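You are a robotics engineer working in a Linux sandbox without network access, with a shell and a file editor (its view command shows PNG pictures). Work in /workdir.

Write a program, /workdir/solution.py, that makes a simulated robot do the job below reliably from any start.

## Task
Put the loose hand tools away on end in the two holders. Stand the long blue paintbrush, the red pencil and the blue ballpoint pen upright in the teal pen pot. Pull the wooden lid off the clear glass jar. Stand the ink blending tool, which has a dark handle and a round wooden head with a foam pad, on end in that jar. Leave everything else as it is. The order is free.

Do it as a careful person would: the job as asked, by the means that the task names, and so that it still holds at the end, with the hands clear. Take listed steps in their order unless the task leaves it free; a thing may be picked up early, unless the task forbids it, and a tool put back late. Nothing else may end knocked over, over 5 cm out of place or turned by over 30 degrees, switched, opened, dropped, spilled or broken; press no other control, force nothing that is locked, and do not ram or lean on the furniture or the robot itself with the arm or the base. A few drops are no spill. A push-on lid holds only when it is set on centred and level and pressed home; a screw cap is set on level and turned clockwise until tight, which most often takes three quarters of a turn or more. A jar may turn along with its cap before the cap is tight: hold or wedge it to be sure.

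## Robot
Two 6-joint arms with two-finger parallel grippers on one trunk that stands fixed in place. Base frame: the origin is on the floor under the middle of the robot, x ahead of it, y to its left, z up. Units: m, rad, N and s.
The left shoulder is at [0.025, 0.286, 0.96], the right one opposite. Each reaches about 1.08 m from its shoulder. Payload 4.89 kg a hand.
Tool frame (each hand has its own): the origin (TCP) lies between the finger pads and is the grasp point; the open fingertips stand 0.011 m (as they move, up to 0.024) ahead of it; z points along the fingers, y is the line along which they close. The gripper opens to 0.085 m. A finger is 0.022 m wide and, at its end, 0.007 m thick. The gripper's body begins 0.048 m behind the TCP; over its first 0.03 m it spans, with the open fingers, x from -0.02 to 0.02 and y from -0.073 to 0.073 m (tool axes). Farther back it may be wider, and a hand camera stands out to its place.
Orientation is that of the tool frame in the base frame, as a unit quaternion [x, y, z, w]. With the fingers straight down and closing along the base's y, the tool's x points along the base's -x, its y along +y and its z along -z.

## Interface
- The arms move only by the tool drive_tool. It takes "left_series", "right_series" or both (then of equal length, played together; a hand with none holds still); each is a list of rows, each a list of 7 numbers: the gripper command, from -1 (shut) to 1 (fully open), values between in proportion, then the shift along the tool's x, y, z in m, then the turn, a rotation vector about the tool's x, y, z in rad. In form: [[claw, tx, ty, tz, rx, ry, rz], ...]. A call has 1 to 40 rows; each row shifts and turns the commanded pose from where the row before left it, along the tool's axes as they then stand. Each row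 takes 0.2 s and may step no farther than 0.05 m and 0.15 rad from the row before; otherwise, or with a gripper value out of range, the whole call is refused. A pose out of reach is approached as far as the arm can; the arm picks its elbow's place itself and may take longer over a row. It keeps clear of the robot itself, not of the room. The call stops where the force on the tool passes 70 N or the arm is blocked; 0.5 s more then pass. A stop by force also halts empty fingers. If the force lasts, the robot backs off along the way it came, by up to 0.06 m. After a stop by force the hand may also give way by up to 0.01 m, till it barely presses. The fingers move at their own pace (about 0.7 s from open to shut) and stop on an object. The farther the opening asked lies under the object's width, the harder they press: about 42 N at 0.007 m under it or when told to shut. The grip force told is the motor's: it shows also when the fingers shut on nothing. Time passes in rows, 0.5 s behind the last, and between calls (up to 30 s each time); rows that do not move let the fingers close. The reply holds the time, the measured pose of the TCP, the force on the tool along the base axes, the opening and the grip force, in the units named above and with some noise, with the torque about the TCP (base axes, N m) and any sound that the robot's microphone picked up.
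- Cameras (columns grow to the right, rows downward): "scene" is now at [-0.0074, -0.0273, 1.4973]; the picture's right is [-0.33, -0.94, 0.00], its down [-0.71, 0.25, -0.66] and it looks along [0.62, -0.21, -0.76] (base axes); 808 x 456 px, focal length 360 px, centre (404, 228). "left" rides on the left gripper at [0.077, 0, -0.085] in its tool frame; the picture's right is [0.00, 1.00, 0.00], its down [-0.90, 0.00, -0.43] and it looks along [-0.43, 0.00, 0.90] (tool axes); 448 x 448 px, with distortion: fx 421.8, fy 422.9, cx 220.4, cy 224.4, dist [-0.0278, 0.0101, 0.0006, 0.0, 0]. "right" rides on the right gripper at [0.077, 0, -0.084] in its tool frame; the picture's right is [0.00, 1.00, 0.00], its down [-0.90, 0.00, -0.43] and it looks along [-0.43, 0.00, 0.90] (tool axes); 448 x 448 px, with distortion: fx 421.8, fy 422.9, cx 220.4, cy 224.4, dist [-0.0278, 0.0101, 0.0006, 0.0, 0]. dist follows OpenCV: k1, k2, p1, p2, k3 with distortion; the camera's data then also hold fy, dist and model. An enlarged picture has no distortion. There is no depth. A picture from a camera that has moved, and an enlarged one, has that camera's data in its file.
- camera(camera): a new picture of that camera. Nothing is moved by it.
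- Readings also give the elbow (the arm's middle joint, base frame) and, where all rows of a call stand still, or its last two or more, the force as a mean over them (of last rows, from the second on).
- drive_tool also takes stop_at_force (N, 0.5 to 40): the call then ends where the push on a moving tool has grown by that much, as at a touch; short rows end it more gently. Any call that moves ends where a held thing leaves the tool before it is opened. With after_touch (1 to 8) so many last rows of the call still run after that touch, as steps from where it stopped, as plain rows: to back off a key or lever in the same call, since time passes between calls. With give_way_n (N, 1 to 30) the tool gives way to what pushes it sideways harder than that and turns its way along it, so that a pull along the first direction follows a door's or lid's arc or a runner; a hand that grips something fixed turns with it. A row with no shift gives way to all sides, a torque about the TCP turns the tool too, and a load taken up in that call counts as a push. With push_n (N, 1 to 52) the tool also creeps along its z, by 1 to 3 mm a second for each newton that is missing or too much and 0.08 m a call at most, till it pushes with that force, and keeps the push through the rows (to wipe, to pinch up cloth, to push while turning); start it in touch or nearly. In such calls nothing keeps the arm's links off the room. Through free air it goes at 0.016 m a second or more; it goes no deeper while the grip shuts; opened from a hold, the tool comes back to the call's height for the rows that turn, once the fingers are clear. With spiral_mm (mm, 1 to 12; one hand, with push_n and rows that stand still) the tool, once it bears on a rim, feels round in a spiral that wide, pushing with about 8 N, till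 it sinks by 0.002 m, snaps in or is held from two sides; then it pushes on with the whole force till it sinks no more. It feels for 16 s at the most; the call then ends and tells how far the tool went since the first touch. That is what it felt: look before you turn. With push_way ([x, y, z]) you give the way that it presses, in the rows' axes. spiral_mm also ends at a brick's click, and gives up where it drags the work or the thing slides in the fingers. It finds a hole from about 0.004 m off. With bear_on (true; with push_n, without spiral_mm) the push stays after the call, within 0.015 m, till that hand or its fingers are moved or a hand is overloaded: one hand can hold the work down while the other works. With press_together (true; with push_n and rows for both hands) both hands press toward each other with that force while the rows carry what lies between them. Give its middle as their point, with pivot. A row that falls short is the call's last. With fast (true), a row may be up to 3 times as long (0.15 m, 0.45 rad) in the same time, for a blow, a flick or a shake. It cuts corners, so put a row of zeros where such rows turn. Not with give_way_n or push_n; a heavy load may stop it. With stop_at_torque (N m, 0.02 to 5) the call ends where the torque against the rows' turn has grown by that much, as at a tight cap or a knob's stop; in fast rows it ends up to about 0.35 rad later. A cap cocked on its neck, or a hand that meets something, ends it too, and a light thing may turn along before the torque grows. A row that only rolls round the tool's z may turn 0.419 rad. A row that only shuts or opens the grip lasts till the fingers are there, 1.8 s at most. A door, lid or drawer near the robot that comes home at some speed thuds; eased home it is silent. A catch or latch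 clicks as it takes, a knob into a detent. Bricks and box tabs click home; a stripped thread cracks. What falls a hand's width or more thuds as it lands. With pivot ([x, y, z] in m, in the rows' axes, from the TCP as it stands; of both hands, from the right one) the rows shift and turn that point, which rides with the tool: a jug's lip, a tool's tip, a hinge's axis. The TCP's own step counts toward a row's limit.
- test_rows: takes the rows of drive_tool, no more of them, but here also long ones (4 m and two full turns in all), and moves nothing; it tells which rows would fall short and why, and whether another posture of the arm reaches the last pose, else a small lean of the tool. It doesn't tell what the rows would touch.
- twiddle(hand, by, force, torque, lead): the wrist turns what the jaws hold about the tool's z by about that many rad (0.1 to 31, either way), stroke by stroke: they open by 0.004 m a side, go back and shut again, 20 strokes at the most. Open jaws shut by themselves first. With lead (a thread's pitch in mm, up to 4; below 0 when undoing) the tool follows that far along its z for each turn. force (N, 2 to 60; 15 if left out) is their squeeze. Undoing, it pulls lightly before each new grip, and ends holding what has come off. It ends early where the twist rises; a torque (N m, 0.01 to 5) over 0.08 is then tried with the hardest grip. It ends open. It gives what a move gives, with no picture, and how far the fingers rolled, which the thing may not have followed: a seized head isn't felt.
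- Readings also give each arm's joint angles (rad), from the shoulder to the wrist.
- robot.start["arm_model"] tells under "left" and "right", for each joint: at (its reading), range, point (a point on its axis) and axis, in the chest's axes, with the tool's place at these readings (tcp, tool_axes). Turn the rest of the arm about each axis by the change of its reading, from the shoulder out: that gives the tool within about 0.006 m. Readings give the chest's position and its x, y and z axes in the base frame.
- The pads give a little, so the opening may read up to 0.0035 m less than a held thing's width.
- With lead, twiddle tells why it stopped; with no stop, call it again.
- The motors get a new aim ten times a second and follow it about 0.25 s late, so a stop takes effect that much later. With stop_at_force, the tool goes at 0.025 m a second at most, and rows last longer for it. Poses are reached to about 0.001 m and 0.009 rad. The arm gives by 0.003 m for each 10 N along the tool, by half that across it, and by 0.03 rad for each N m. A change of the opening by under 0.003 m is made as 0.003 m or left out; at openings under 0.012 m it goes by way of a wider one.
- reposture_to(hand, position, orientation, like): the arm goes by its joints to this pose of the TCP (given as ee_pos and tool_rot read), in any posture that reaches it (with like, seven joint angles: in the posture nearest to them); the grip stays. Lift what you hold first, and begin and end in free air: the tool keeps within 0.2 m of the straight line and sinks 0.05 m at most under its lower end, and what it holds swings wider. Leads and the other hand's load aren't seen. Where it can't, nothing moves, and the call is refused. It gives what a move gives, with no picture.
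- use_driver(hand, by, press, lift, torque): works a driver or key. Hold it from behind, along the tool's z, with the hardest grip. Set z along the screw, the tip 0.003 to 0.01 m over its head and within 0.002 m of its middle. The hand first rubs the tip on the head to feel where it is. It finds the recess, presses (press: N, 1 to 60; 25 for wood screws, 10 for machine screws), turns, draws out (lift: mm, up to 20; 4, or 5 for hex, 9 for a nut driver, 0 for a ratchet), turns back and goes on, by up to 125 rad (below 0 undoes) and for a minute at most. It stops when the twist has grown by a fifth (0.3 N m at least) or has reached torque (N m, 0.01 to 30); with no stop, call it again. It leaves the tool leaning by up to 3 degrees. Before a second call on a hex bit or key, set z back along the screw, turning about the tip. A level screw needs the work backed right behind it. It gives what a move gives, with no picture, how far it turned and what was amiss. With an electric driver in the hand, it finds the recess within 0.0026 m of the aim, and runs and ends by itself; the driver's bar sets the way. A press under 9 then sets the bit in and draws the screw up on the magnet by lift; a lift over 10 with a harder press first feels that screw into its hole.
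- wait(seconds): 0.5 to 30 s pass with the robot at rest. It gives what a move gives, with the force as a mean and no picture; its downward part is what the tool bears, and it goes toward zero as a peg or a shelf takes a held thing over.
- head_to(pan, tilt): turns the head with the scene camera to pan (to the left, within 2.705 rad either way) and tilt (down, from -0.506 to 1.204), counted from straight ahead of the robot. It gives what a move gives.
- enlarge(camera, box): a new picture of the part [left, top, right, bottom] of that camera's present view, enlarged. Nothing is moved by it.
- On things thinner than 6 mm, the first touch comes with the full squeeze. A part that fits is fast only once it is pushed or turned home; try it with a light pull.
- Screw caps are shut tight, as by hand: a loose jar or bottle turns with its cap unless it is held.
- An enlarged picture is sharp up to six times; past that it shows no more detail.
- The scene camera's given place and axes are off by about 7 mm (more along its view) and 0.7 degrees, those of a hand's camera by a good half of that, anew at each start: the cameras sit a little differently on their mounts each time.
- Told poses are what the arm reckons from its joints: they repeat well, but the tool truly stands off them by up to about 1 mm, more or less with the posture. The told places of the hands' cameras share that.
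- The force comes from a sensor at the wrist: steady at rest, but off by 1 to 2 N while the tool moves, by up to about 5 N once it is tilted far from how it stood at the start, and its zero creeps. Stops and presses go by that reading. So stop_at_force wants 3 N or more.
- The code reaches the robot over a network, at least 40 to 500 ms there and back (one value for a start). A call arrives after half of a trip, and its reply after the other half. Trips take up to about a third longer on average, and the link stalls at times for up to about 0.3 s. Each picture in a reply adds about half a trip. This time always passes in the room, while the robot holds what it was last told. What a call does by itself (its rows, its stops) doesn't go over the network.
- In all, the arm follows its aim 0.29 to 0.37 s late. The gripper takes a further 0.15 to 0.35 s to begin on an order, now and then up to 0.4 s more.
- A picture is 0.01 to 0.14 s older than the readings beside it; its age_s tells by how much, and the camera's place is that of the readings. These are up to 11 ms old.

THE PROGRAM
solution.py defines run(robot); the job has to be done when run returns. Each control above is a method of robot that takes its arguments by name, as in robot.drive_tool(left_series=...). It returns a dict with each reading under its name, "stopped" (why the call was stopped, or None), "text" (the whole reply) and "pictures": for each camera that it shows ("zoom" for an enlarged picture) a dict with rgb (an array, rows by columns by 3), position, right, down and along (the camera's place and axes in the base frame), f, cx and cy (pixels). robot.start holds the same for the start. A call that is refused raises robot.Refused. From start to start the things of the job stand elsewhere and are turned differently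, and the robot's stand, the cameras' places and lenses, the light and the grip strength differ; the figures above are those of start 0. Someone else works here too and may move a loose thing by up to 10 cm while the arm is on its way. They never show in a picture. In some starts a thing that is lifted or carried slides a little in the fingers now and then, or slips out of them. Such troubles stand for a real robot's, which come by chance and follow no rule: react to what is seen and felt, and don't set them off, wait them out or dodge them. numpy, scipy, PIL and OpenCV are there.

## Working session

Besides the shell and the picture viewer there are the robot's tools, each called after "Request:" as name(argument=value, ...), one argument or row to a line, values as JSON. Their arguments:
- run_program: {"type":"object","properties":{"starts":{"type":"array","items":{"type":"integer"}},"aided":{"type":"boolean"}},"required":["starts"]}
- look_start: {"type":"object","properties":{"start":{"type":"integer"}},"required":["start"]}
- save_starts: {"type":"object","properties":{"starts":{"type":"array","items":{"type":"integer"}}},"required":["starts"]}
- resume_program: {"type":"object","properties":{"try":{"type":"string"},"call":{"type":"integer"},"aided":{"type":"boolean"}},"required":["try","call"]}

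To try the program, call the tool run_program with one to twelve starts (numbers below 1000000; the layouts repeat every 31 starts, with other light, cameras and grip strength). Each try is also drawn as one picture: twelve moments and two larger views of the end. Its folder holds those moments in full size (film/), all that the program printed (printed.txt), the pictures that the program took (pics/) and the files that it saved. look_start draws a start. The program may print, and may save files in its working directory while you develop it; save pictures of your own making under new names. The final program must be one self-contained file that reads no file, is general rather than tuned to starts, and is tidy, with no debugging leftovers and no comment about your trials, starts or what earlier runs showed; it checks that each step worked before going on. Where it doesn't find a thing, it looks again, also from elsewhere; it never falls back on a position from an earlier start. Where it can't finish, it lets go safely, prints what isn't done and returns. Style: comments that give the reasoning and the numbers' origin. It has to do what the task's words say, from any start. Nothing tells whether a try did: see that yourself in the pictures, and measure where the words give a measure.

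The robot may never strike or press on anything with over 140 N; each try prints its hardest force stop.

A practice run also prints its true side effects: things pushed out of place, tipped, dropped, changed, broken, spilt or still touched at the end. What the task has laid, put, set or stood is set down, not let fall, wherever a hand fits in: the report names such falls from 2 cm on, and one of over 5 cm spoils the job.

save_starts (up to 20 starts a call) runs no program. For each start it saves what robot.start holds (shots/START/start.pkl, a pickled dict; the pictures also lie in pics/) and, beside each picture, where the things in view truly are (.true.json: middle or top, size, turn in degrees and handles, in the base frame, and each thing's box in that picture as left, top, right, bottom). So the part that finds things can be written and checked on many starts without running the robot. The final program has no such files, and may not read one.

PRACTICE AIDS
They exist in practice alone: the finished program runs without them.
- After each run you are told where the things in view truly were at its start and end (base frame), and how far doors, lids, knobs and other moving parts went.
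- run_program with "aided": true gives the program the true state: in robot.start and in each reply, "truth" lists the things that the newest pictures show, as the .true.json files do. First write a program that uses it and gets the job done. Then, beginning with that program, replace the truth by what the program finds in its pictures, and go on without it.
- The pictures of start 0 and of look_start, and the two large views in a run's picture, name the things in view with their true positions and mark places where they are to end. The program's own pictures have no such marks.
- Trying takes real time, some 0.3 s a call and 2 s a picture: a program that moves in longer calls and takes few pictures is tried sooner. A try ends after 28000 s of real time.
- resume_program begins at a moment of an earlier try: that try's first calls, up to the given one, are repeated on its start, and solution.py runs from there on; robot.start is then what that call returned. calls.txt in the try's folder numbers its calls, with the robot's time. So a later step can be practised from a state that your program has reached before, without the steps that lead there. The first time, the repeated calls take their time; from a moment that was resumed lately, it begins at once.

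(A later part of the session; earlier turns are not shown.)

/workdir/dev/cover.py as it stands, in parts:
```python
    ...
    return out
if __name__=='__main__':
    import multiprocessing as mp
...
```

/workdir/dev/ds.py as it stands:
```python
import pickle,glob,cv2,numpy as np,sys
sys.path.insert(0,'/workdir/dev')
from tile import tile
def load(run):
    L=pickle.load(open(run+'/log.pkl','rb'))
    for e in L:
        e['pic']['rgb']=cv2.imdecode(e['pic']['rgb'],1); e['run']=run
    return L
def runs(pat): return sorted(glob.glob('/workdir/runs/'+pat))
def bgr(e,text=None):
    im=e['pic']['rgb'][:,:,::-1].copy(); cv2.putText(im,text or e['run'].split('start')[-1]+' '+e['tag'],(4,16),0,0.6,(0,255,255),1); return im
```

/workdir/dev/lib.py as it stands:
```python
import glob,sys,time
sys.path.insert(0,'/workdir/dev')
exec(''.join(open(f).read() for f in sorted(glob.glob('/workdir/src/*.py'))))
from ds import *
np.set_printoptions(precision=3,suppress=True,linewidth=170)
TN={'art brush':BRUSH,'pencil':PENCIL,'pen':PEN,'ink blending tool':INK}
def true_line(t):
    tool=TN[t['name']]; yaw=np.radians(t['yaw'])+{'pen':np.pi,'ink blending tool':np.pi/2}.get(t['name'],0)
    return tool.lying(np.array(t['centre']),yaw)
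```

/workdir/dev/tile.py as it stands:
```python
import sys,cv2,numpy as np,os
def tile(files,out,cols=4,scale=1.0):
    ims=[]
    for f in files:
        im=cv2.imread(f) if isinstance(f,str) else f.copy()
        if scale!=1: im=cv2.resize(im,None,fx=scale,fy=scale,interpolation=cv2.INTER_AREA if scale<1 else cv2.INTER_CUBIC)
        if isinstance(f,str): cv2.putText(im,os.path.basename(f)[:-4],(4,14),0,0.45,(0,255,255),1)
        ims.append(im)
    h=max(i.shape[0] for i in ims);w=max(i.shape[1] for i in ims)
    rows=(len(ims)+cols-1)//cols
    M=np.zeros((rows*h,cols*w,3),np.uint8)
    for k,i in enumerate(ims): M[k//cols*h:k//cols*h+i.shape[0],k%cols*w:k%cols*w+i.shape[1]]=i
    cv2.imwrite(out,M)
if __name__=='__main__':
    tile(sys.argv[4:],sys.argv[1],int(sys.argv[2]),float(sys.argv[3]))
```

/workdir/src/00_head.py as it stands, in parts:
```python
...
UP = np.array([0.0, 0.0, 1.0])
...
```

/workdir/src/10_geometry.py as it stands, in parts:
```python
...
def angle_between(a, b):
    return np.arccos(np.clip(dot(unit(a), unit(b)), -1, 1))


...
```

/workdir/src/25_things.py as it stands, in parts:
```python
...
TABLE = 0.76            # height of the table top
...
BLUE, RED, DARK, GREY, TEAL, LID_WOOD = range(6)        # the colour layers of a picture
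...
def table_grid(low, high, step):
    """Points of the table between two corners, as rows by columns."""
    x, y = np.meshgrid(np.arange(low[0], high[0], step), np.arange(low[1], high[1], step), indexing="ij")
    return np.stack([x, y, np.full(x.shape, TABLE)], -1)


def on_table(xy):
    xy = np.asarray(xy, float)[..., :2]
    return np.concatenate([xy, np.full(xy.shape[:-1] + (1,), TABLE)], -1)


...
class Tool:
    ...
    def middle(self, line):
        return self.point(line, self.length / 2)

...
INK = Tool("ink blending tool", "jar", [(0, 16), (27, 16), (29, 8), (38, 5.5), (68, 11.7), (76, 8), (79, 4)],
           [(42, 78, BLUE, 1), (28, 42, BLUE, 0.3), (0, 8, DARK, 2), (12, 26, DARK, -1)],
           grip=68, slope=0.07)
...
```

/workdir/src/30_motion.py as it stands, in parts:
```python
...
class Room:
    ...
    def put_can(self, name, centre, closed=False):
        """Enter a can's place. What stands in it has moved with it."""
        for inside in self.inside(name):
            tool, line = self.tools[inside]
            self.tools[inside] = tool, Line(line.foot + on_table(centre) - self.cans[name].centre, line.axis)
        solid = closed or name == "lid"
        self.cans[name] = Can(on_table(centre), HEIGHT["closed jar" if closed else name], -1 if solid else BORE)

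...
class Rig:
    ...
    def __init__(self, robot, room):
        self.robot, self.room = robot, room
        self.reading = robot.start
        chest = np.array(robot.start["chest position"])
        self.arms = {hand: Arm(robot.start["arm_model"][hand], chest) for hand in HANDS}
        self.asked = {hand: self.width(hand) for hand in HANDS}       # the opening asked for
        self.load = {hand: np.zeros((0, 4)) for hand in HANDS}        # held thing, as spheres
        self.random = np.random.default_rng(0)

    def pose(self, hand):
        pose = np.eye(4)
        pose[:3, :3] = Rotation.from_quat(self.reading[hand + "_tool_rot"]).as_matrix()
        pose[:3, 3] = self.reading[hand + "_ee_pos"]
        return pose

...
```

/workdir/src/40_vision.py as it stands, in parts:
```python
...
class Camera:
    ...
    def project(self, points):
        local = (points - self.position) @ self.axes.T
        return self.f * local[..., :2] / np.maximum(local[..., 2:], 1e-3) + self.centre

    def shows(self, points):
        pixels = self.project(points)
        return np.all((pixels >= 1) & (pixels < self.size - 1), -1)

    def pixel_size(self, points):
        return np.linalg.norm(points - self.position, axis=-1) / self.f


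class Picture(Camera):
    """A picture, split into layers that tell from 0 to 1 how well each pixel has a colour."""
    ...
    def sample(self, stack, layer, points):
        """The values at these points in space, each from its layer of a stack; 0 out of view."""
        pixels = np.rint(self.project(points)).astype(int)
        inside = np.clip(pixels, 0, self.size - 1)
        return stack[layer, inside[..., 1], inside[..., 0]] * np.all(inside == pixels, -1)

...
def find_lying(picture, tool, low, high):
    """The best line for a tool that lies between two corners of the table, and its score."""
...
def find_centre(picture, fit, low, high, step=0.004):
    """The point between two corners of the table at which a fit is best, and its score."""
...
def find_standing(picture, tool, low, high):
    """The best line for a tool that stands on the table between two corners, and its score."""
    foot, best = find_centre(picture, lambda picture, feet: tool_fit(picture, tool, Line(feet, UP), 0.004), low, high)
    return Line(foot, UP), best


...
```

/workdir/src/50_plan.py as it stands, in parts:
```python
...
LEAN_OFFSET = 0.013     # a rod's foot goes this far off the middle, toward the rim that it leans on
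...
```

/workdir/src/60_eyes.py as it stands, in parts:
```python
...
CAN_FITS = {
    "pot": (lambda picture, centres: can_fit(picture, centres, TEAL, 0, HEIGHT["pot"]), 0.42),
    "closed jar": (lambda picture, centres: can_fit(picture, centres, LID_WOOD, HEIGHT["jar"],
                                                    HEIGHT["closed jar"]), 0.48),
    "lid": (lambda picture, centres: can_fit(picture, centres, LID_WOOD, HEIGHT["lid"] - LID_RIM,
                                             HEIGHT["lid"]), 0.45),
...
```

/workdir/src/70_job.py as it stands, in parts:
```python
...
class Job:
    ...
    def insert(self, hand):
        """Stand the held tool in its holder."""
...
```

```bash
cd /workdir && cat >> dev/lib.py <<'EOF'
def pic(e): return Picture(e['pic'], (e['head_shift'] if e['head_shift'] is not None else 0.0) if e['cam']=='scene' else e['poses'][e['cam']][:3,:3]@e['mount'].get(e['cam'],np.zeros(3)))
def tc(e,n): return np.array(e['truth'][{'paintbrush':'art brush','pot':'teal pen pot','jar':'glass storage jar'}.get(n,n)]['centre'])
EOF
cat > dev/show.py <<'EOF'
import sys; sys.path.insert(0,'/workdir/dev')
from ds import *
# show.py run cols scale idx...
L=load(glob.glob('/workdir/runs/'+sys.argv[1]+'*')[0])
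tile([bgr(L[int(i)],i+' '+L[int(i)]['tag']) for i in sys.argv[4:]],'/workdir/view/a.png',int(sys.argv[2]),float(sys.argv[3]))
EOF
python dev/show.py 010 4 0.7 5 6 10 17 30 31 32 47; grep -n -A22 "PUT_AWAY pen" runs/010_start0/trace.txt | grep -v "survey\|can \|strip" | head -90 | cut -c1-200
```

```text
202:189   555 PUT_AWAY pen
203-191   568 pic 76 right inspect
204-191   568   tools pen 0.97 err[-4.8  7. ] 1.5s
205-192   572   direct pen 0.32 ('right', False, 0.7, 1) 0.6s
206-192   572 PICK  
207-194   576 pic 77 right pick
208-194   576   again pen 0.79 err[-1.8  0.5] moved [ 3.  -6.5  0. ]
209-197   583   stop stopped in row 9 (right hand): the force on the tool changed []
210-197   583   feel right True short [-0.9  0.2  4.8] last 10 F [ 1.1 -0.2  1.6]
211-199   586   grip right 0.000 -> 0.0120
212-200   588 INSERT right
213-201   590   stop stopped in row 9 (right hand): the held thing left the tool; []
214-201   590 TROUBLE in insert the right arm was stopped: stopped in row 9 (right hand): the held thing left the tool; the commanded pose is now the measured one
215-201   590 TROUBLE in put_away the right arm was stopped: stopped in row 9 (right hand): the held thing left the tool; the commanded pose is now the measured one
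216-201   590 LET_GO left
217-202   594 LET_GO right
218-203   596   grip right 0.012 -> 0.0120
--
227:209   604 PUT_AWAY pen
228-211   618 pic 81 right inspect
229-211   618   tools pen 0.97 err[-3.2 11.1] 1.5s
230-212   622   direct pen 0.57 ('right', False, 0.3, 1) 0.5s
231-212   622 PICK  
232-214   626 pic 82 right pick
233-214   626   again pen 0.0 err[ 73.2 -14.1] moved [  4.4 -11.2   0. ]
234-214   626 TROUBLE in pick the pen is not where it was
235-214   626 TROUBLE in put_away the pen is not where it was
236-214   626 LET_GO left
237-215   630 LET_GO right
245-221   638   tools pencil 0.97 err[ 8.9 13.1] | pen 0.92 err[ 8.2 22.2] | paintb 0.91 err[6.2 6. ] 6.2s
246:221   638 PUT_AWAY pen
247-223   650 pic 86 right inspect
248-223   650   tools pen 0.97 err[-10.2   2.4] 1.2s
249-224   653   direct pen 0.44 ('right', False, 0.7, 1) 0.3s
250-224   653 PICK  
251-226   657 pic 87 right pick
252-226   657   again pen 0.95 err[-8.9 -0.8] moved [ 1.3 -3.3  0. ]
253-229   663   stop stopped in row 9 (right hand): the force on the tool changed []
254-229   663   feel right True short [-0.2 -0.2  4.8] last 10 F [ 1.1 -0.5  1.4]
255-231   667   grip right 0.000 -> 0.0111
256-232   668   stop stopped in row 6 (right hand): the held thing left the tool; []
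257-232   668 TROUBLE in pick the right arm was stopped: stopped in row 6 (right hand): the held thing left the tool; the commanded pose is now the measured one
258-232   668 TROUBLE in put_away the right arm was stopped: stopped in row 6 (right hand): the held thing left the tool; the commanded pose is now the measured one
259-232   668 LET_GO left
260-233   671 LET_GO right
261-234   673   grip right 0.012 -> 0.0120
--
270:240   681 PUT_AWAY pencil
271-242   696 pic 91 right inspect
272-242   696   tools pencil 0.99 err[-8.8  5.9] | paintb 0.7 err[-9.1  4. ] 2.5s
273-243   702   direct pencil 0.03 ('left', False, 0.15, 1) 0.2s
274-243   702 PICK  
275-245   706 pic 92 left pick
276-245   706   again pencil 0.81 err[-5.2  7.7] moved [3.6 1.8 0. ]
277-248   713   stop stopped in row 9 (left hand): the force on the tool changed  []
278-248   713   feel left True short [-0.  -0.   5.4] last 10 F [0.4 0.1 0.8]
279-250   716   grip left 0.000 -> 0.0072
280-251   719 INSERT left
281-255   733 pic 93 right watch
283-255   733   held pencil 0.89 foot moved [19.7  0.   4. ] swing 0.6 err[ -0.8   1.6 -10.5] prior err[-0.9  1.5  9.5]
284-258   747   feel left False short [-0.7 -0.4  1.3] last 24 F [3.3 0.6 1.6]
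285-259   751 TROUBLE in insert the left hand met nothing on its way down
286-259   751 TROUBLE in put_away the left hand met nothing on its way down
287-259   751 LET_GO left
288-260   755 LAY left 
289-261   763   stop stopped in row 34 (left hand): the held thing left the tool; []
290-261   763 TROUBLE in lay the left arm was stopped: stopped in row 34 (left hand): the held thing left the tool; the commanded pose is now the measured one
291-262   769   stop stopped in row 25 (left hand): the force on the tool changed []
292-262   769   feel left True short [-1.   0.2 25. ] last 0 F [ 1.  -0.2  1. ]
--
303:270   781 PUT_AWAY pencil
304-272   796 pic 97 left inspect
305-272   796   tools pencil 1.0 err[-2.9  6.2] 0.8s
306-273   800   direct pencil 0.30 ('left', False, 0.3, 1) 0.3s
307-273   800 PICK  
308-275   803 pic 98 left pick
309-275   803   again pencil 0.89 err[-0.9  5.9] moved [ 2.  -0.3  0. ]
310-278   810   stop stopped in row 10 (left hand): the force on the tool changed []
311-278   810   feel left True short [0.1 0.4 5.3] last 10 F [0.3 0.3 0. ]
312-280   813   grip left 0.000 -> 0.0075
313-281   816 INSERT left
314-285   831 pic 99 right watch
316-285   831   held pencil 0.79 foot moved [14.3 -0.   4.4] swing 0.3 err[ -0.8  -0.4 -10.6] prior err[-0.6 -0.3  4.4]
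317-288   844   feel left False short [-0.1 -0.1  1.7] last 24 F [3.6 0.7 0.9]
318-289   848 TROUBLE in insert the left hand met nothing on its way down
319-289   848 TROUBLE in put_away the left hand met nothing on its way down
320-289   848 LET_GO left
321-290   853 LAY left 
322-293   868   stop stopped in row 16 (left hand): the force on the tool changed []
323-293   868   feel left True short [ 0.3  0.3 16.7] last 30 F [0.6 0.8 0.3]
```

View /workdir/view/a.png

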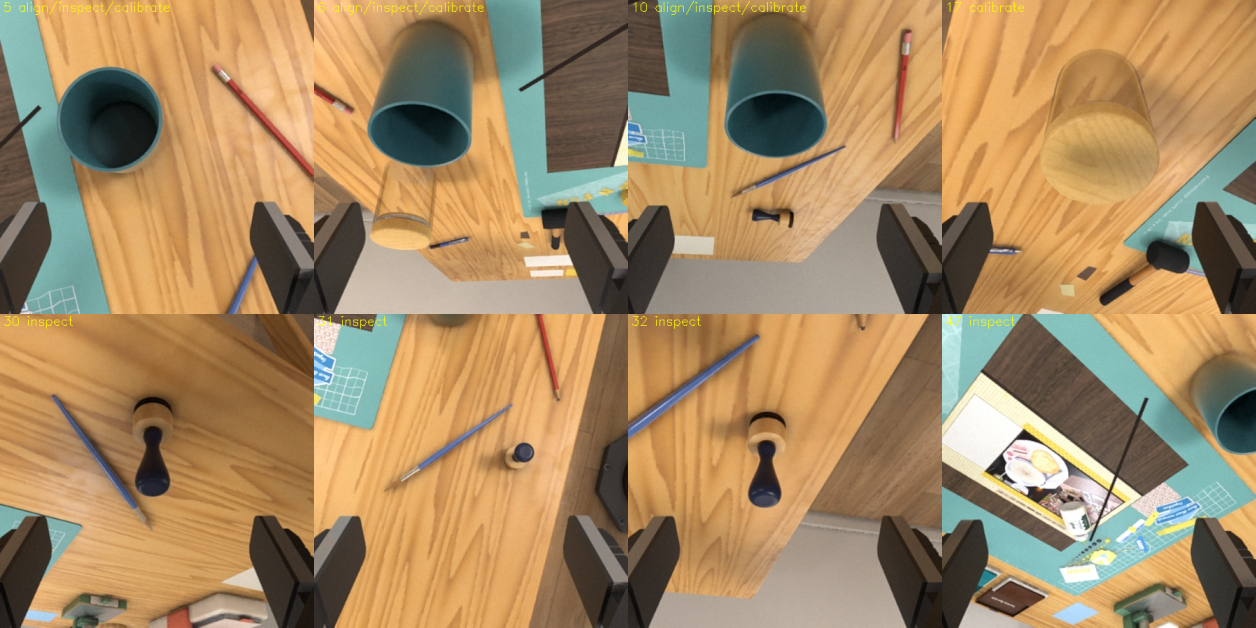

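```bash
cd /workdir && sed -n '324,$p' runs/010_start0/trace.txt | grep -v "survey\|can \|strip\|TROUBLE in put\|inspect\|tools \|LET_GO" | cut -c1-170 | head -90; sed -n 262,269p runs/010_start0/trace.txt | cut -c1-170; head -5 runs/010_start0/calls.txt | cut -c1-300; ls runs/010_start0 runs/010_start0/film
```

```text
295   872   grip left 0.030 -> 0.0300
302   882 PUT_AWAY pencil
305   897   direct pencil 0.12 ('left', False, 0.15, 1) 0.1s
305   897 PICK  
307   901 pic 104 left pick
307   901   again pencil 0.86 err[-0.9  2.8] moved [5.1 0.9 0. ]
310   907   stop stopped in row 9 (left hand): the force on the tool changed  []
310   907   feel left True short [0.5 0.4 5.1] last 10 F [0.8 0.3 0.1]
312   911   grip left 0.000 -> 0.0069
313   913 INSERT left
316   926 pic 105 right watch
316   926   held pencil 0.9 foot moved [13.2  0.   4.7] swing 1.9 err[ -0.9   0.4 -12.1] prior err[-0.7  0.5  1.8]
319   939   feel left False short [ 0.2 -0.2  0.5] last 24 F [ 3.6  1.1 -0.5]
320   944 TROUBLE in insert the left hand met nothing on its way down
321   948 LAY left 
324   963   stop stopped in row 15 (left hand): the force on the tool changed []
324   963   feel left True short [-1.  -0.3 18.9] last 30 F [ 1.   0.3 -0.5]
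326   966   grip left 0.031 -> 0.0309
333   976 PUT_AWAY paintbrush
336   998   direct paintbrush 0.03 ('left', False, 0.15, 1) 0.1s
336   998 PICK  
338  1002 pic 110 left pick
338  1002   again paintbrush 0.82 err[-4.4 -3. ] moved [ 0.8 -0.6  0. ]
341  1008   stop stopped in row 9 (left hand): the force on the tool changed  []
341  1008   feel left True short [0.2 0.4 5.5] last 10 F [ 0.7 -0.4  0.4]
343  1012   grip left 0.000 -> 0.0081
344  1014 INSERT left
347  1027 pic 111 right watch
347  1027   held paintbrush 0.84 foot moved [-0.5 -0.   2.2] swing 1.3 err[ 0.2 -0.4 -6. ] prior err[ 0.5 -0.3 -6.1]
350  1040   stop stopped in row 22 (left hand): the force on the tool changed []
350  1040   feel left True short [-0.6 -0.4  5.9] last 24 F [ 4.   0.6 -0.3]
352  1045   grip left 0.028 -> 0.0276
356  1055 pic 112 right check_holder
356  1055   upright paintbrush 0.55 lean 32 err[  4.4 -10.8   2.9] prior err[ 3.3 14.1 17.7]
360  1061 PUT_AWAY ink blending tool
397  1164 PUT_AWAY ink blending tool
433  1254 PUT_AWAY ink blending tool
474  1364 PUT_AWAY pen
477  1382   direct pen 1.62 ('right', False, 0.3, 1) 0.9s
477  1382 PICK  
479  1386 pic 166 right pick
479  1386   again pen 0.94 err[-9.3  0. ] moved [ 1.1 -2.8  0. ]
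482  1393   stop stopped in row 8 (right hand): the force on the tool changed []
482  1393   feel right True short [ 0.3 -0.1  5. ] last 10 F [-0.2  0.1  1.1]
484  1396   grip right 0.000 -> 0.0099
485  1398 INSERT right
488  1409 pic 167 left watch
488  1409   held pen 0.81 foot moved [-2.8 -0.  -1. ] swing 0.3 err[ 1.3 -0.4 -6.3] prior err[ 1.1 -0.4 -9.2]
491  1426   stop stopped in row 23 (right hand): the force on the tool change []
491  1426   feel right True short [-1.2  0.1  5.7] last 24 F [ 1.6  1.8 -2.8]
493  1430   grip right 0.032 -> 0.0315
497  1440 pic 168 left check_holder
497  1440   upright paintbrush 0.83 lean 37 err[ 0.1  5.2 -3. ] prior err[ 6.4 -2.8  2.9]
497  1440   upright pen 0.22 lean 30 err[ 2.5 10.3  2.2] prior err[ 5.  28.1 10.9]
500  1452 pic 169 right check_holder
500  1452   upright paintbrush 0.59 lean 29 err[-18.2   3.9   5.5] prior err[ 0.1  5.2 -3. ]
500  1452   upright pen 0.26 lean 14 err[-16.9 -22.    9.8] prior err[ 5.  28.1 10.9]
503  1463 pic 170 left check_holder
503  1463   upright paintbrush 0.58 lean 24 err[-21.1  -3.6  10. ] prior err[ 0.1  5.2 -3. ]
503  1463   upright pen 0.63 lean 26 err[ 1.2 10.   4.7] prior err[ 5.  28.1 10.9]
507  1470 PUT_AWAY pencil
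510  1484   direct pencil 2.96 ('left', False, 0.5, -1) 1.2s
510  1484   relay pencil 3.16 ('left', 0.0, -1, array([0.702, 0.44 , 0.785])) 3.3s
510  1484 PICK  
512  1492 pic 175 left pick
512  1492   again pencil 0.82 err[0.6 3.8] moved [ 4.2 -0.7  0. ]
515  1499   stop stopped in row 10 (left hand): the force on the tool changed []
515  1499   feel left True short [ 0.9 -0.2  5.4] last 10 F [-0.7  1.2 -1.4]
517  1503   grip left 0.000 -> 0.0069
518  1505 INSERT left
519  1508   stop stopped in row 13 (left hand): the held thing left the tool; []
519  1508 TROUBLE in insert the left arm was stopped: stopped in row 13 (left hand): the held thing left the tool; the commanded pose is now the measured one
520  1510   grip left 0.012 -> 0.0120
527  1522 PUT_AWAY pencil
530  1536   direct pencil 3.48 ('left', False, 0.5, 1) 0.7s
530  1536   relay pencil 2.90 ('left', 0.35, -1, array([0.7021, 0.2408, 0.7873])) 2.3s
530  1536 PICK  
532  1542 pic 180 left pick
532  1542   again pencil 0.83 err[-1.9  1.6] moved [ 0.9 -0.6  0. ]
535  1549   stop stopped in row 10 (left hand): the force on the tool changed []
535  1549   feel left True short [ 0.1 -0.1  5.4] last 10 F [-0.8  0.2 -1.4]
537  1552   grip left 0.000 -> 0.0069
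538  1555 INSERT left
539  1558   stop stopped in row 13 (left hand): the held thing left the tool; []
539  1558 TROUBLE in insert the left arm was stopped: stopped in row 13 (left hand): the held thing left the tool; the commanded pose is now the measured one
540  1559   grip left 0.012 -> 0.0120
547  1570 PUT_AWAY pencil
550  1582   direct pencil 3.29 ('right', True, 0.5, -1) 0.6s
550  1582   relay pencil 3.61 ('left', 0.0, -1, array([0.782, 0.28 , 0.785])) 3.4s
550  1582 PICK  
238   681 pic 88 scene survey
239   681 pic 89 scene survey
240   681 pic 90 scene survey
240   681   strip 0.612 0.861
240   681   can pot [0.0, 0.58, 0.57] [ 0.8134 -0.035 ] err[ 0.4 12. ] reach 0.02
240   681   can jar [0.47, 0.44, 0.0] [ 0.7206 -0.2159] err[ 2.6 16.1] reach 0.02
240   681   can lid [0.73, 0.73, 0.0] [ 0.6189 -0.3106] err[14.9 16.4] reach 0.02
240   681   tools pencil 0.97 err[ 8.6 14.2] | pen 0.91 err[ 7.1 22.6] | paintb 0.91 err[5.8 6. ] 7.4s
1 2.7 s drive_tool
2 4.5 s drive_tool
3 5.8 s head_to
4 6.0 s camera
5 6.3 s enlarge
runs/010_start0:
calls.txt
film
film.png
log.pkl
pics
printed.txt
solution.py
trace.txt

runs/010_start0/film:
00_0s.png
01_48s.png
02_110s.png
03_161s.png
04_235s.png
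05_379s.png
06_544s.png
07_839s.png
08_993s.png
09_1164s.png
10_1438s.png
11_1645s.png
```

```bash
cd /workdir && python dev/show.py 010 4 0.7 77 87 92 93 && python - <<'EOF'
exec(open('/workdir/dev/lib.py').read())
L=load(runs('010*')[0])
for i in (2,14,21):
    p=pic(L[i]); g=table_grid((0.47,-0.4),(0.7,0.1),0.002)
    print((np.median(p.sample(p.light[None],0,g),1)[::2]*100).astype(int))
for i in (76,80,81,85,86,90,96,97):
    print(i,L[i]['tag'],{k:v for k,v in L[i]['truth']['pen'].items() if k!='box'})
EOF
```

```text
[ 29  34  35  35  34  35  35  36  37  38  37  37  36  36  36  35  35  55  69  74  68  74  92 105 104 103 102 102 100 100  97  99  99 102 104 100 101 100  99 100 101  98
 101 100  99 102 102  96  96  98  99  96  97  98  99  96  89  92]
[  0   0   0   0   0   0   0   0  29  34  35  35  34  34  35  36  37  37  37  37  36  36  35  35  35  41  70  71  70  71  84 106 103 103 102 101 101  99  99  99  99 102
 105 100 100 101  99 101 101 100 100 101  99 102 102  98  96  99]
[  0   0   0   0   0   0   0   0  29  34  35  35  35  34  35  36  37  37  38  37  37  36  35  35  35  41  69  70  68  70  84 108 105 104 102 104 100  99  99  98 103 104
 104 100 100 101  99 100 101 100 101 101  99 102 102  98  96  99]
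76 inspect {'name': 'pen', 'centre': [0.683, -0.549, 0.765], 'size': [0.142, 0.012, 0.01], 'yaw': -156.0, 'tilt': 0, 'foot_top_z': [0.76, 0.77]}
80 survey {'name': 'pen', 'centre': [0.762, -0.482, 0.766], 'size': [0.142, 0.012, 0.01], 'yaw': -160.0, 'tilt': 126, 'foot_top_z': [0.758, 0.774]}
81 inspect {'name': 'pen', 'centre': [0.762, -0.482, 0.766], 'size': [0.142, 0.012, 0.01], 'yaw': -160.0, 'tilt': 126, 'foot_top_z': [0.758, 0.774]}
85 survey {'name': 'pen', 'centre': [0.683, -0.466, 0.766], 'size': [0.142, 0.012, 0.01], 'yaw': -160.0, 'tilt': 126, 'foot_top_z': [0.758, 0.774]}
86 inspect {'name': 'pen', 'centre': [0.683, -0.466, 0.766], 'size': [0.142, 0.012, 0.01], 'yaw': -160.0, 'tilt': 126, 'foot_top_z': [0.758, 0.774]}
90 survey {'name': 'pen', 'centre': [0.684, -0.464, 0.766], 'size': [0.142, 0.012, 0.01], 'yaw': -159.0, 'tilt': 90, 'foot_top_z': [0.76, 0.772]}
96 survey {'name': 'pen', 'centre': [0.684, -0.464, 0.766], 'size': [0.142, 0.012, 0.01], 'yaw': -159.0, 'tilt': 90, 'foot_top_z': [0.76, 0.772]}
97 inspect {'name': 'pen', 'centre': [0.684, -0.464, 0.766], 'size': [0.142, 0.012, 0.01], 'yaw': -159.0, 'tilt': 90, 'foot_top_z': [0.76, 0.772]}
```

View /workdir/view/a.png

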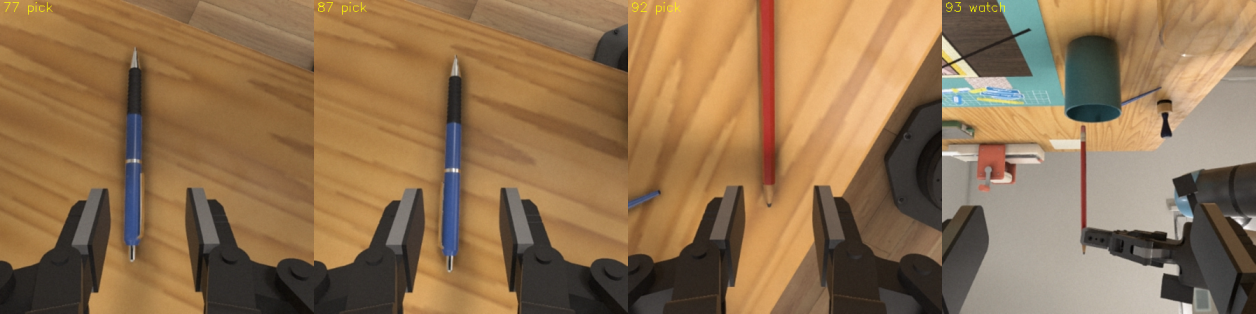

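```bash
cd /workdir && tail -1 runs/009_start101/calls.txt
cat > dev/c1.py <<'EOF'
exec(open('/workdir/dev/lib.py').read())
from scipy import optimize
def remounted(data,pose,mount):
    turn=Rotation.from_rotvec(pose[:3,:3]@mount[3:]); d=dict(data)
    d['position']=np.array(data['position'])+pose[:3,:3]@mount[:3]
    for k in('right','down','along'): d[k]=turn.apply(data[k])
    return d
def grain(picture, grid, fine):
    pixels = picture.project(grid).astype(np.float32)
    seen = cv2.remap(cv2.erode(picture.wood.astype(np.float32), np.ones((5, 5))), pixels, None, cv2.INTER_NEAREST)
    shade = cv2.remap(np.log(picture.rgb[..., 1:].sum(-1) + 10), pixels, None, cv2.INTER_LINEAR)
    def mean(image, sigma):
        return cv2.GaussianBlur(image * seen, (0, 0), sigma) / (cv2.GaussianBlur(seen, (0, 0), sigma) + 1e-3)
    band = mean(shade, fine) - mean(shade, 4 * fine)
    return np.dstack([band / np.sqrt(mean(band ** 2, 12) + 1e-5), cv2.GaussianBlur(seen, (0, 0), 1)])
def find_mount(pictures, poses, low, high):
    step=0.001
    grid = table_grid(low, high, step)
    points = grid[::2, ::2]
    spread = np.repeat([0.004, 0.007], 3)
    def mismatch(mount, grains):
        views = []
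        for picture, pose, image in zip(pictures, poses, grains):
            shift, turn = mount.reshape(2, 3) @ pose[:3, :3].T
            rays = (points - picture.position - shift) @ Rotation.from_rotvec(turn).as_matrix()
            told = picture.position + rays * (TABLE - picture.position[2]) / rays[..., 2:]
            views.append(cv2.remap(image, ((told - grid[0, 0]) / step)[..., [1, 0]].astype(np.float32), None, cv2.INTER_LINEAR))
        value, weight = np.moveaxis(np.array(views), -1, 0)
        count = weight.sum(0)
        return value, weight
    def agreement(mount, grains):
        value, weight = mismatch(mount, grains)
        v = value * weight
        return (np.sum(v.sum(0) ** 2) - np.sum(v ** 2)) / (np.sum(weight.sum(0) ** 2) - np.sum(weight ** 2) + 100)
    coarse = [grain(p, grid, 3) for p in pictures]
    starts = [np.array([x, y, 0, 0, 0, 0.]) for x, y in itertools.product(np.arange(-0.012, 0.0121, 0.003), repeat=2)]
    mount = max(starts, key=lambda m: agreement(m, coarse))
    for grains in (coarse, [grain(p, grid, 1.2) for p in pictures]):
        weight = mismatch(mount, grains)[1] ** 4
        used = (weight > 0.5) & (weight.sum(0) > 1.5)
        def res(scaled):
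            value = mismatch(scaled * spread, grains)[0]
            mean = (value * used).sum(0) / np.maximum(used.sum(0), 1)
            return np.concatenate([(value - mean)[used], 4 * scaled])
        def jac(x):
            return np.stack([(res(x + e) - res(x - e)) / 0.1 for e in 0.05 * np.eye(6)], -1)
        x = mount / spread
        for _ in range(8):
            x = x - np.linalg.lstsq(jac(x), res(x), rcond=None)[0]
        mount = x * spread
    return mount, agreement(mount, grains)
if __name__=='__main__':
  for r in runs('009*'):
    L=load(r); T=L[-1]['truth']; c=np.array(T['lid']['centre']); edge=T['ink blending tool']['centre'][0]-0.185
    h='left' if c[1]>0 else 'right'
    def pose(e):
        P=np.eye(4); P[:3,:3]=Rotation.from_quat(e['reading'][h+'_tool_rot']).as_matrix(); return P
    E=[e for e in L if e['tag']=='lid']; t0=time.time()
    m,a=find_mount([Picture(e['pic']) for e in E],[pose(e) for e in E],(edge+0.03,c[1]-0.2),(edge+0.33,c[1]+0.2))
    out='%s %s %.2f %.1fs'%(r[-3:],(m*1000).round(1),a,time.time()-t0)
    for e in L:
        n=e['tag']
        if n not in T or (T[n]['centre'][1]>0)!=(h=='left'): continue
        p=Picture(remounted(e['pic'],pose(e),m)); cc=np.array(T[n]['centre'])
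        if n in TN: l,s=find_lying(p,TN[n],cc-0.15,cc+0.15); q=TN[n].middle(l)
        else: q,s=find_centre(p,CAN_FITS['pot' if 'pot' in n else 'closed jar'][0],cc-0.03,cc+0.03)
        out+=' %s%s'%(n[:3],((q-cc)*1000)[:2].round(1))
    print(out)
EOF
export OMP_NUM_THREADS=1 OPENBLAS_NUM_THREADS=1; python dev/c1.py
```

```text
24 42.6 s camera
101 [ 2.7  0.3 -4.1  0.5  3.3 -2.4] 0.35 2.2s lid[-0.2  2. ] lid[-0.7 -0.3] lid[0.6 1.5] pen[-0.5  2.9]
102 [-4.3 -1.  -2.8  4.2 -1.9  2.2] 0.29 2.0s tea[ 0.1 -1.1] lid[-1.3 -0.7] lid[-0.6 -1.5] lid[-0.7 -0.4] pen[ 0.6 -1.9]
103 [ 2.4  1.3 -2.7 -6.2 -7.3  0.7] 0.38 2.2s lid[-0.3 -1.1] lid[ 0.2 -2. ] lid[ 0.6 -0.6] pen[ 1.7 -0.2]
104 [-0.   1.  -5.5  8.3 -9.5 -1.3] 0.36 2.3s pen[-2.4  0.9] tea[-0.5 -0.3] lid[-1.9  0.2] lid[-0.6 -0.9] lid[-1.5  1.4] pen[-2.4 -0.1]
105 [ 0.7 -2.2 -2.8  4.4 -2.8  0.1] 0.33 2.2s lid[ 0.3 -0.3] lid[2.2 0.7] lid[1.6 2.1] pen[2.5 1.5]
106 [ 0.3 -0.  -2.7  6.3 -1.6  4.3] 0.35 2.8s lid[-1.  -0.5] lid[1.7 1.5] lid[0.7 1.6] pen[2.2 0.4]
107 [ 3.6  1.7 -2.2  1.4  2.1 -4.5] 0.37 2.7s lid[0.7 2.4] lid[-2.  -1.1] lid[-0.3 -0. ] pen[0.5 1. ]
108 [-0.5  1.6 -4.1  5.6 -6.3 -2.9] 0.31 2.8s pen[-0.1  0.2] tea[-0.5 -1. ] lid[-0.8 -1. ] lid[-0.4 -2.5] lid[ 0.2 -0.3] pen[ 1.  -0.8]
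109 [ 6.   2.4 -5.2  0.7  0.2  0.7] 0.42 2.7s art[-0.4 -0.9] pen[ 0.5 -3. ] tea[-0.3 -1. ] lid[-1.1 -1.4] lid[-0.7 -2. ] lid[-0.6 -0.3] pen[ 1.2 -1.4]
110 [ 1.8  2.2 -4.5 -0.9 -3.6  2.1] 0.29 2.8s tea[0.3 1.1] lid[-1.2  0.4] lid[2.9 3.2] lid[0.4 2.7] pen[-0.4  2.3]
111 [ 1.8  2.8 -3.5 -3.9 -3.7  1.4] 0.30 2.7s tea[ 1.2 -0.5] lid[ 0.3 -0.6] lid[ 0.4 -1. ] lid[ 0.7 -0.9] pen[ 1.2 -2. ]
112 [ 0.6 -2.5 -2.4  0.7 -4.   0.2] 0.40 2.4s lid[0.8 0.2] lid[ 0.8 -0.7] lid[ 1.5 -0.8] pen[0.3 1. ]
```

```bash
cd /workdir && export OMP_NUM_THREADS=1 OPENBLAS_NUM_THREADS=1; python - <<'EOF'
__name__='x'
exec(open('/workdir/dev/c1.py').read())
r=runs('009*')[0]
L=load(r); T=L[-1]['truth']; c=np.array(T['lid']['centre']); edge=T['ink blending tool']['centre'][0]-0.185
h='right'
def pose(e):
    P=np.eye(4); P[:3,:3]=Rotation.from_quat(e['reading'][h+'_tool_rot']).as_matrix(); return P
E=[e for e in L if e['tag']=='lid']
lo,hi=(edge+0.03,c[1]-0.2),(edge+0.33,c[1]+0.2)
m,a=find_mount([Picture(e['pic']) for e in E],[pose(e) for e in E],lo,hi)
g=table_grid(lo,hi,0.001)
ims=[]
for e in E:
    G=grain(Picture(remounted(e['pic'],pose(e),m)),g,1.2)
    ims.append(np.clip(128+50*G[...,0]*G[...,1],0,255).astype('uint8'))
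tile([cv2.cvtColor(i,cv2.COLOR_GRAY2BGR) for i in ims]+[np.dstack(ims)],'view/a.png',4,0.8)
EOF
```

```text
(no output)
```

View /workdir/view/a.png

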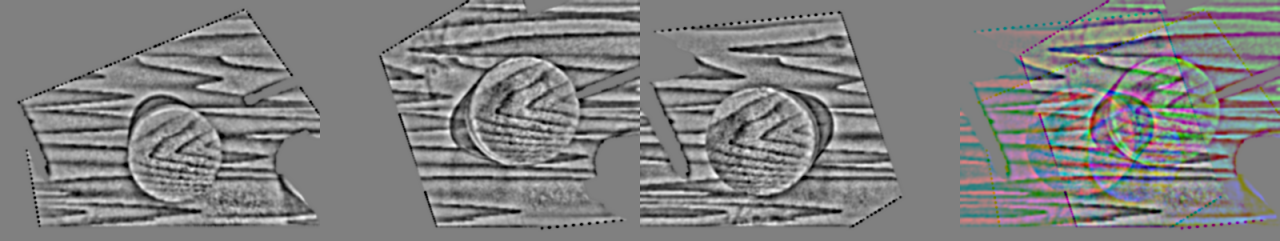

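```bash
cd /workdir && export OMP_NUM_THREADS=1 OPENBLAS_NUM_THREADS=1; python - <<'EOF'
exec(open('/workdir/dev/lib.py').read())
L=load(runs('010*')[0])
ims=[]
for i in (27,28,29,30,31,32,44,45):
    e=L[i]; p=pic(e); c=on_table(tc(e,'ink blending tool'))
    if not p.shows(c): continue
    l,s=find_standing(p,INK,c-0.03,c+0.03); l2,s2=find_lying(p,INK,c-0.1,c+0.1)
    print(i,e['cam'],'up %.2f'%s,((l.foot-c)*1000).round(),'lying %.2f'%s2, 'slant %.2f'%angle_between(p.position-c,UP))
    u,v=p.project(c+0.04*UP).astype(int); k=int(0.06/p.pixel_size(c))
    lay=(255*np.moveaxis(p.layers[[BLUE,GREY,DARK]],0,-1)).astype('uint8').copy()
    for a in (p.rgb[...,::-1].astype('uint8'),lay):
        ims.append(cv2.resize(a[max(v-k,0):v+k,max(u-k,0):u+k],(200,200)))
tile(ims,'view/a.png',6,1)
print(L[30]['truth']['ink blending tool'])
EOF
```

```text
28 scene up 0.39 [25. 12.  0.] lying 0.51 slant 0.72
29 scene up 0.38 [25. 12.  0.] lying 0.49 slant 0.72
30 left up 0.38 [27. 17.  0.] lying 0.44 slant 0.69
31 left up 0.56 [ -6. -18.   0.] lying 0.36 slant 0.19
32 left up 0.36 [-0. -3.  0.] lying 0.53 slant 0.74
44 scene up 0.39 [26. 11.  0.] lying 0.52 slant 0.72
45 scene up 0.37 [23.  9.  0.] lying 0.48 slant 0.72
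{'name': 'ink blending tool', 'centre': [0.661, 0.16, 0.8], 'size': [0.032, 0.032, 0.079], 'yaw': -111.0, 'tilt': 0, 'foot_top_z': [0.76, 0.839]}
```

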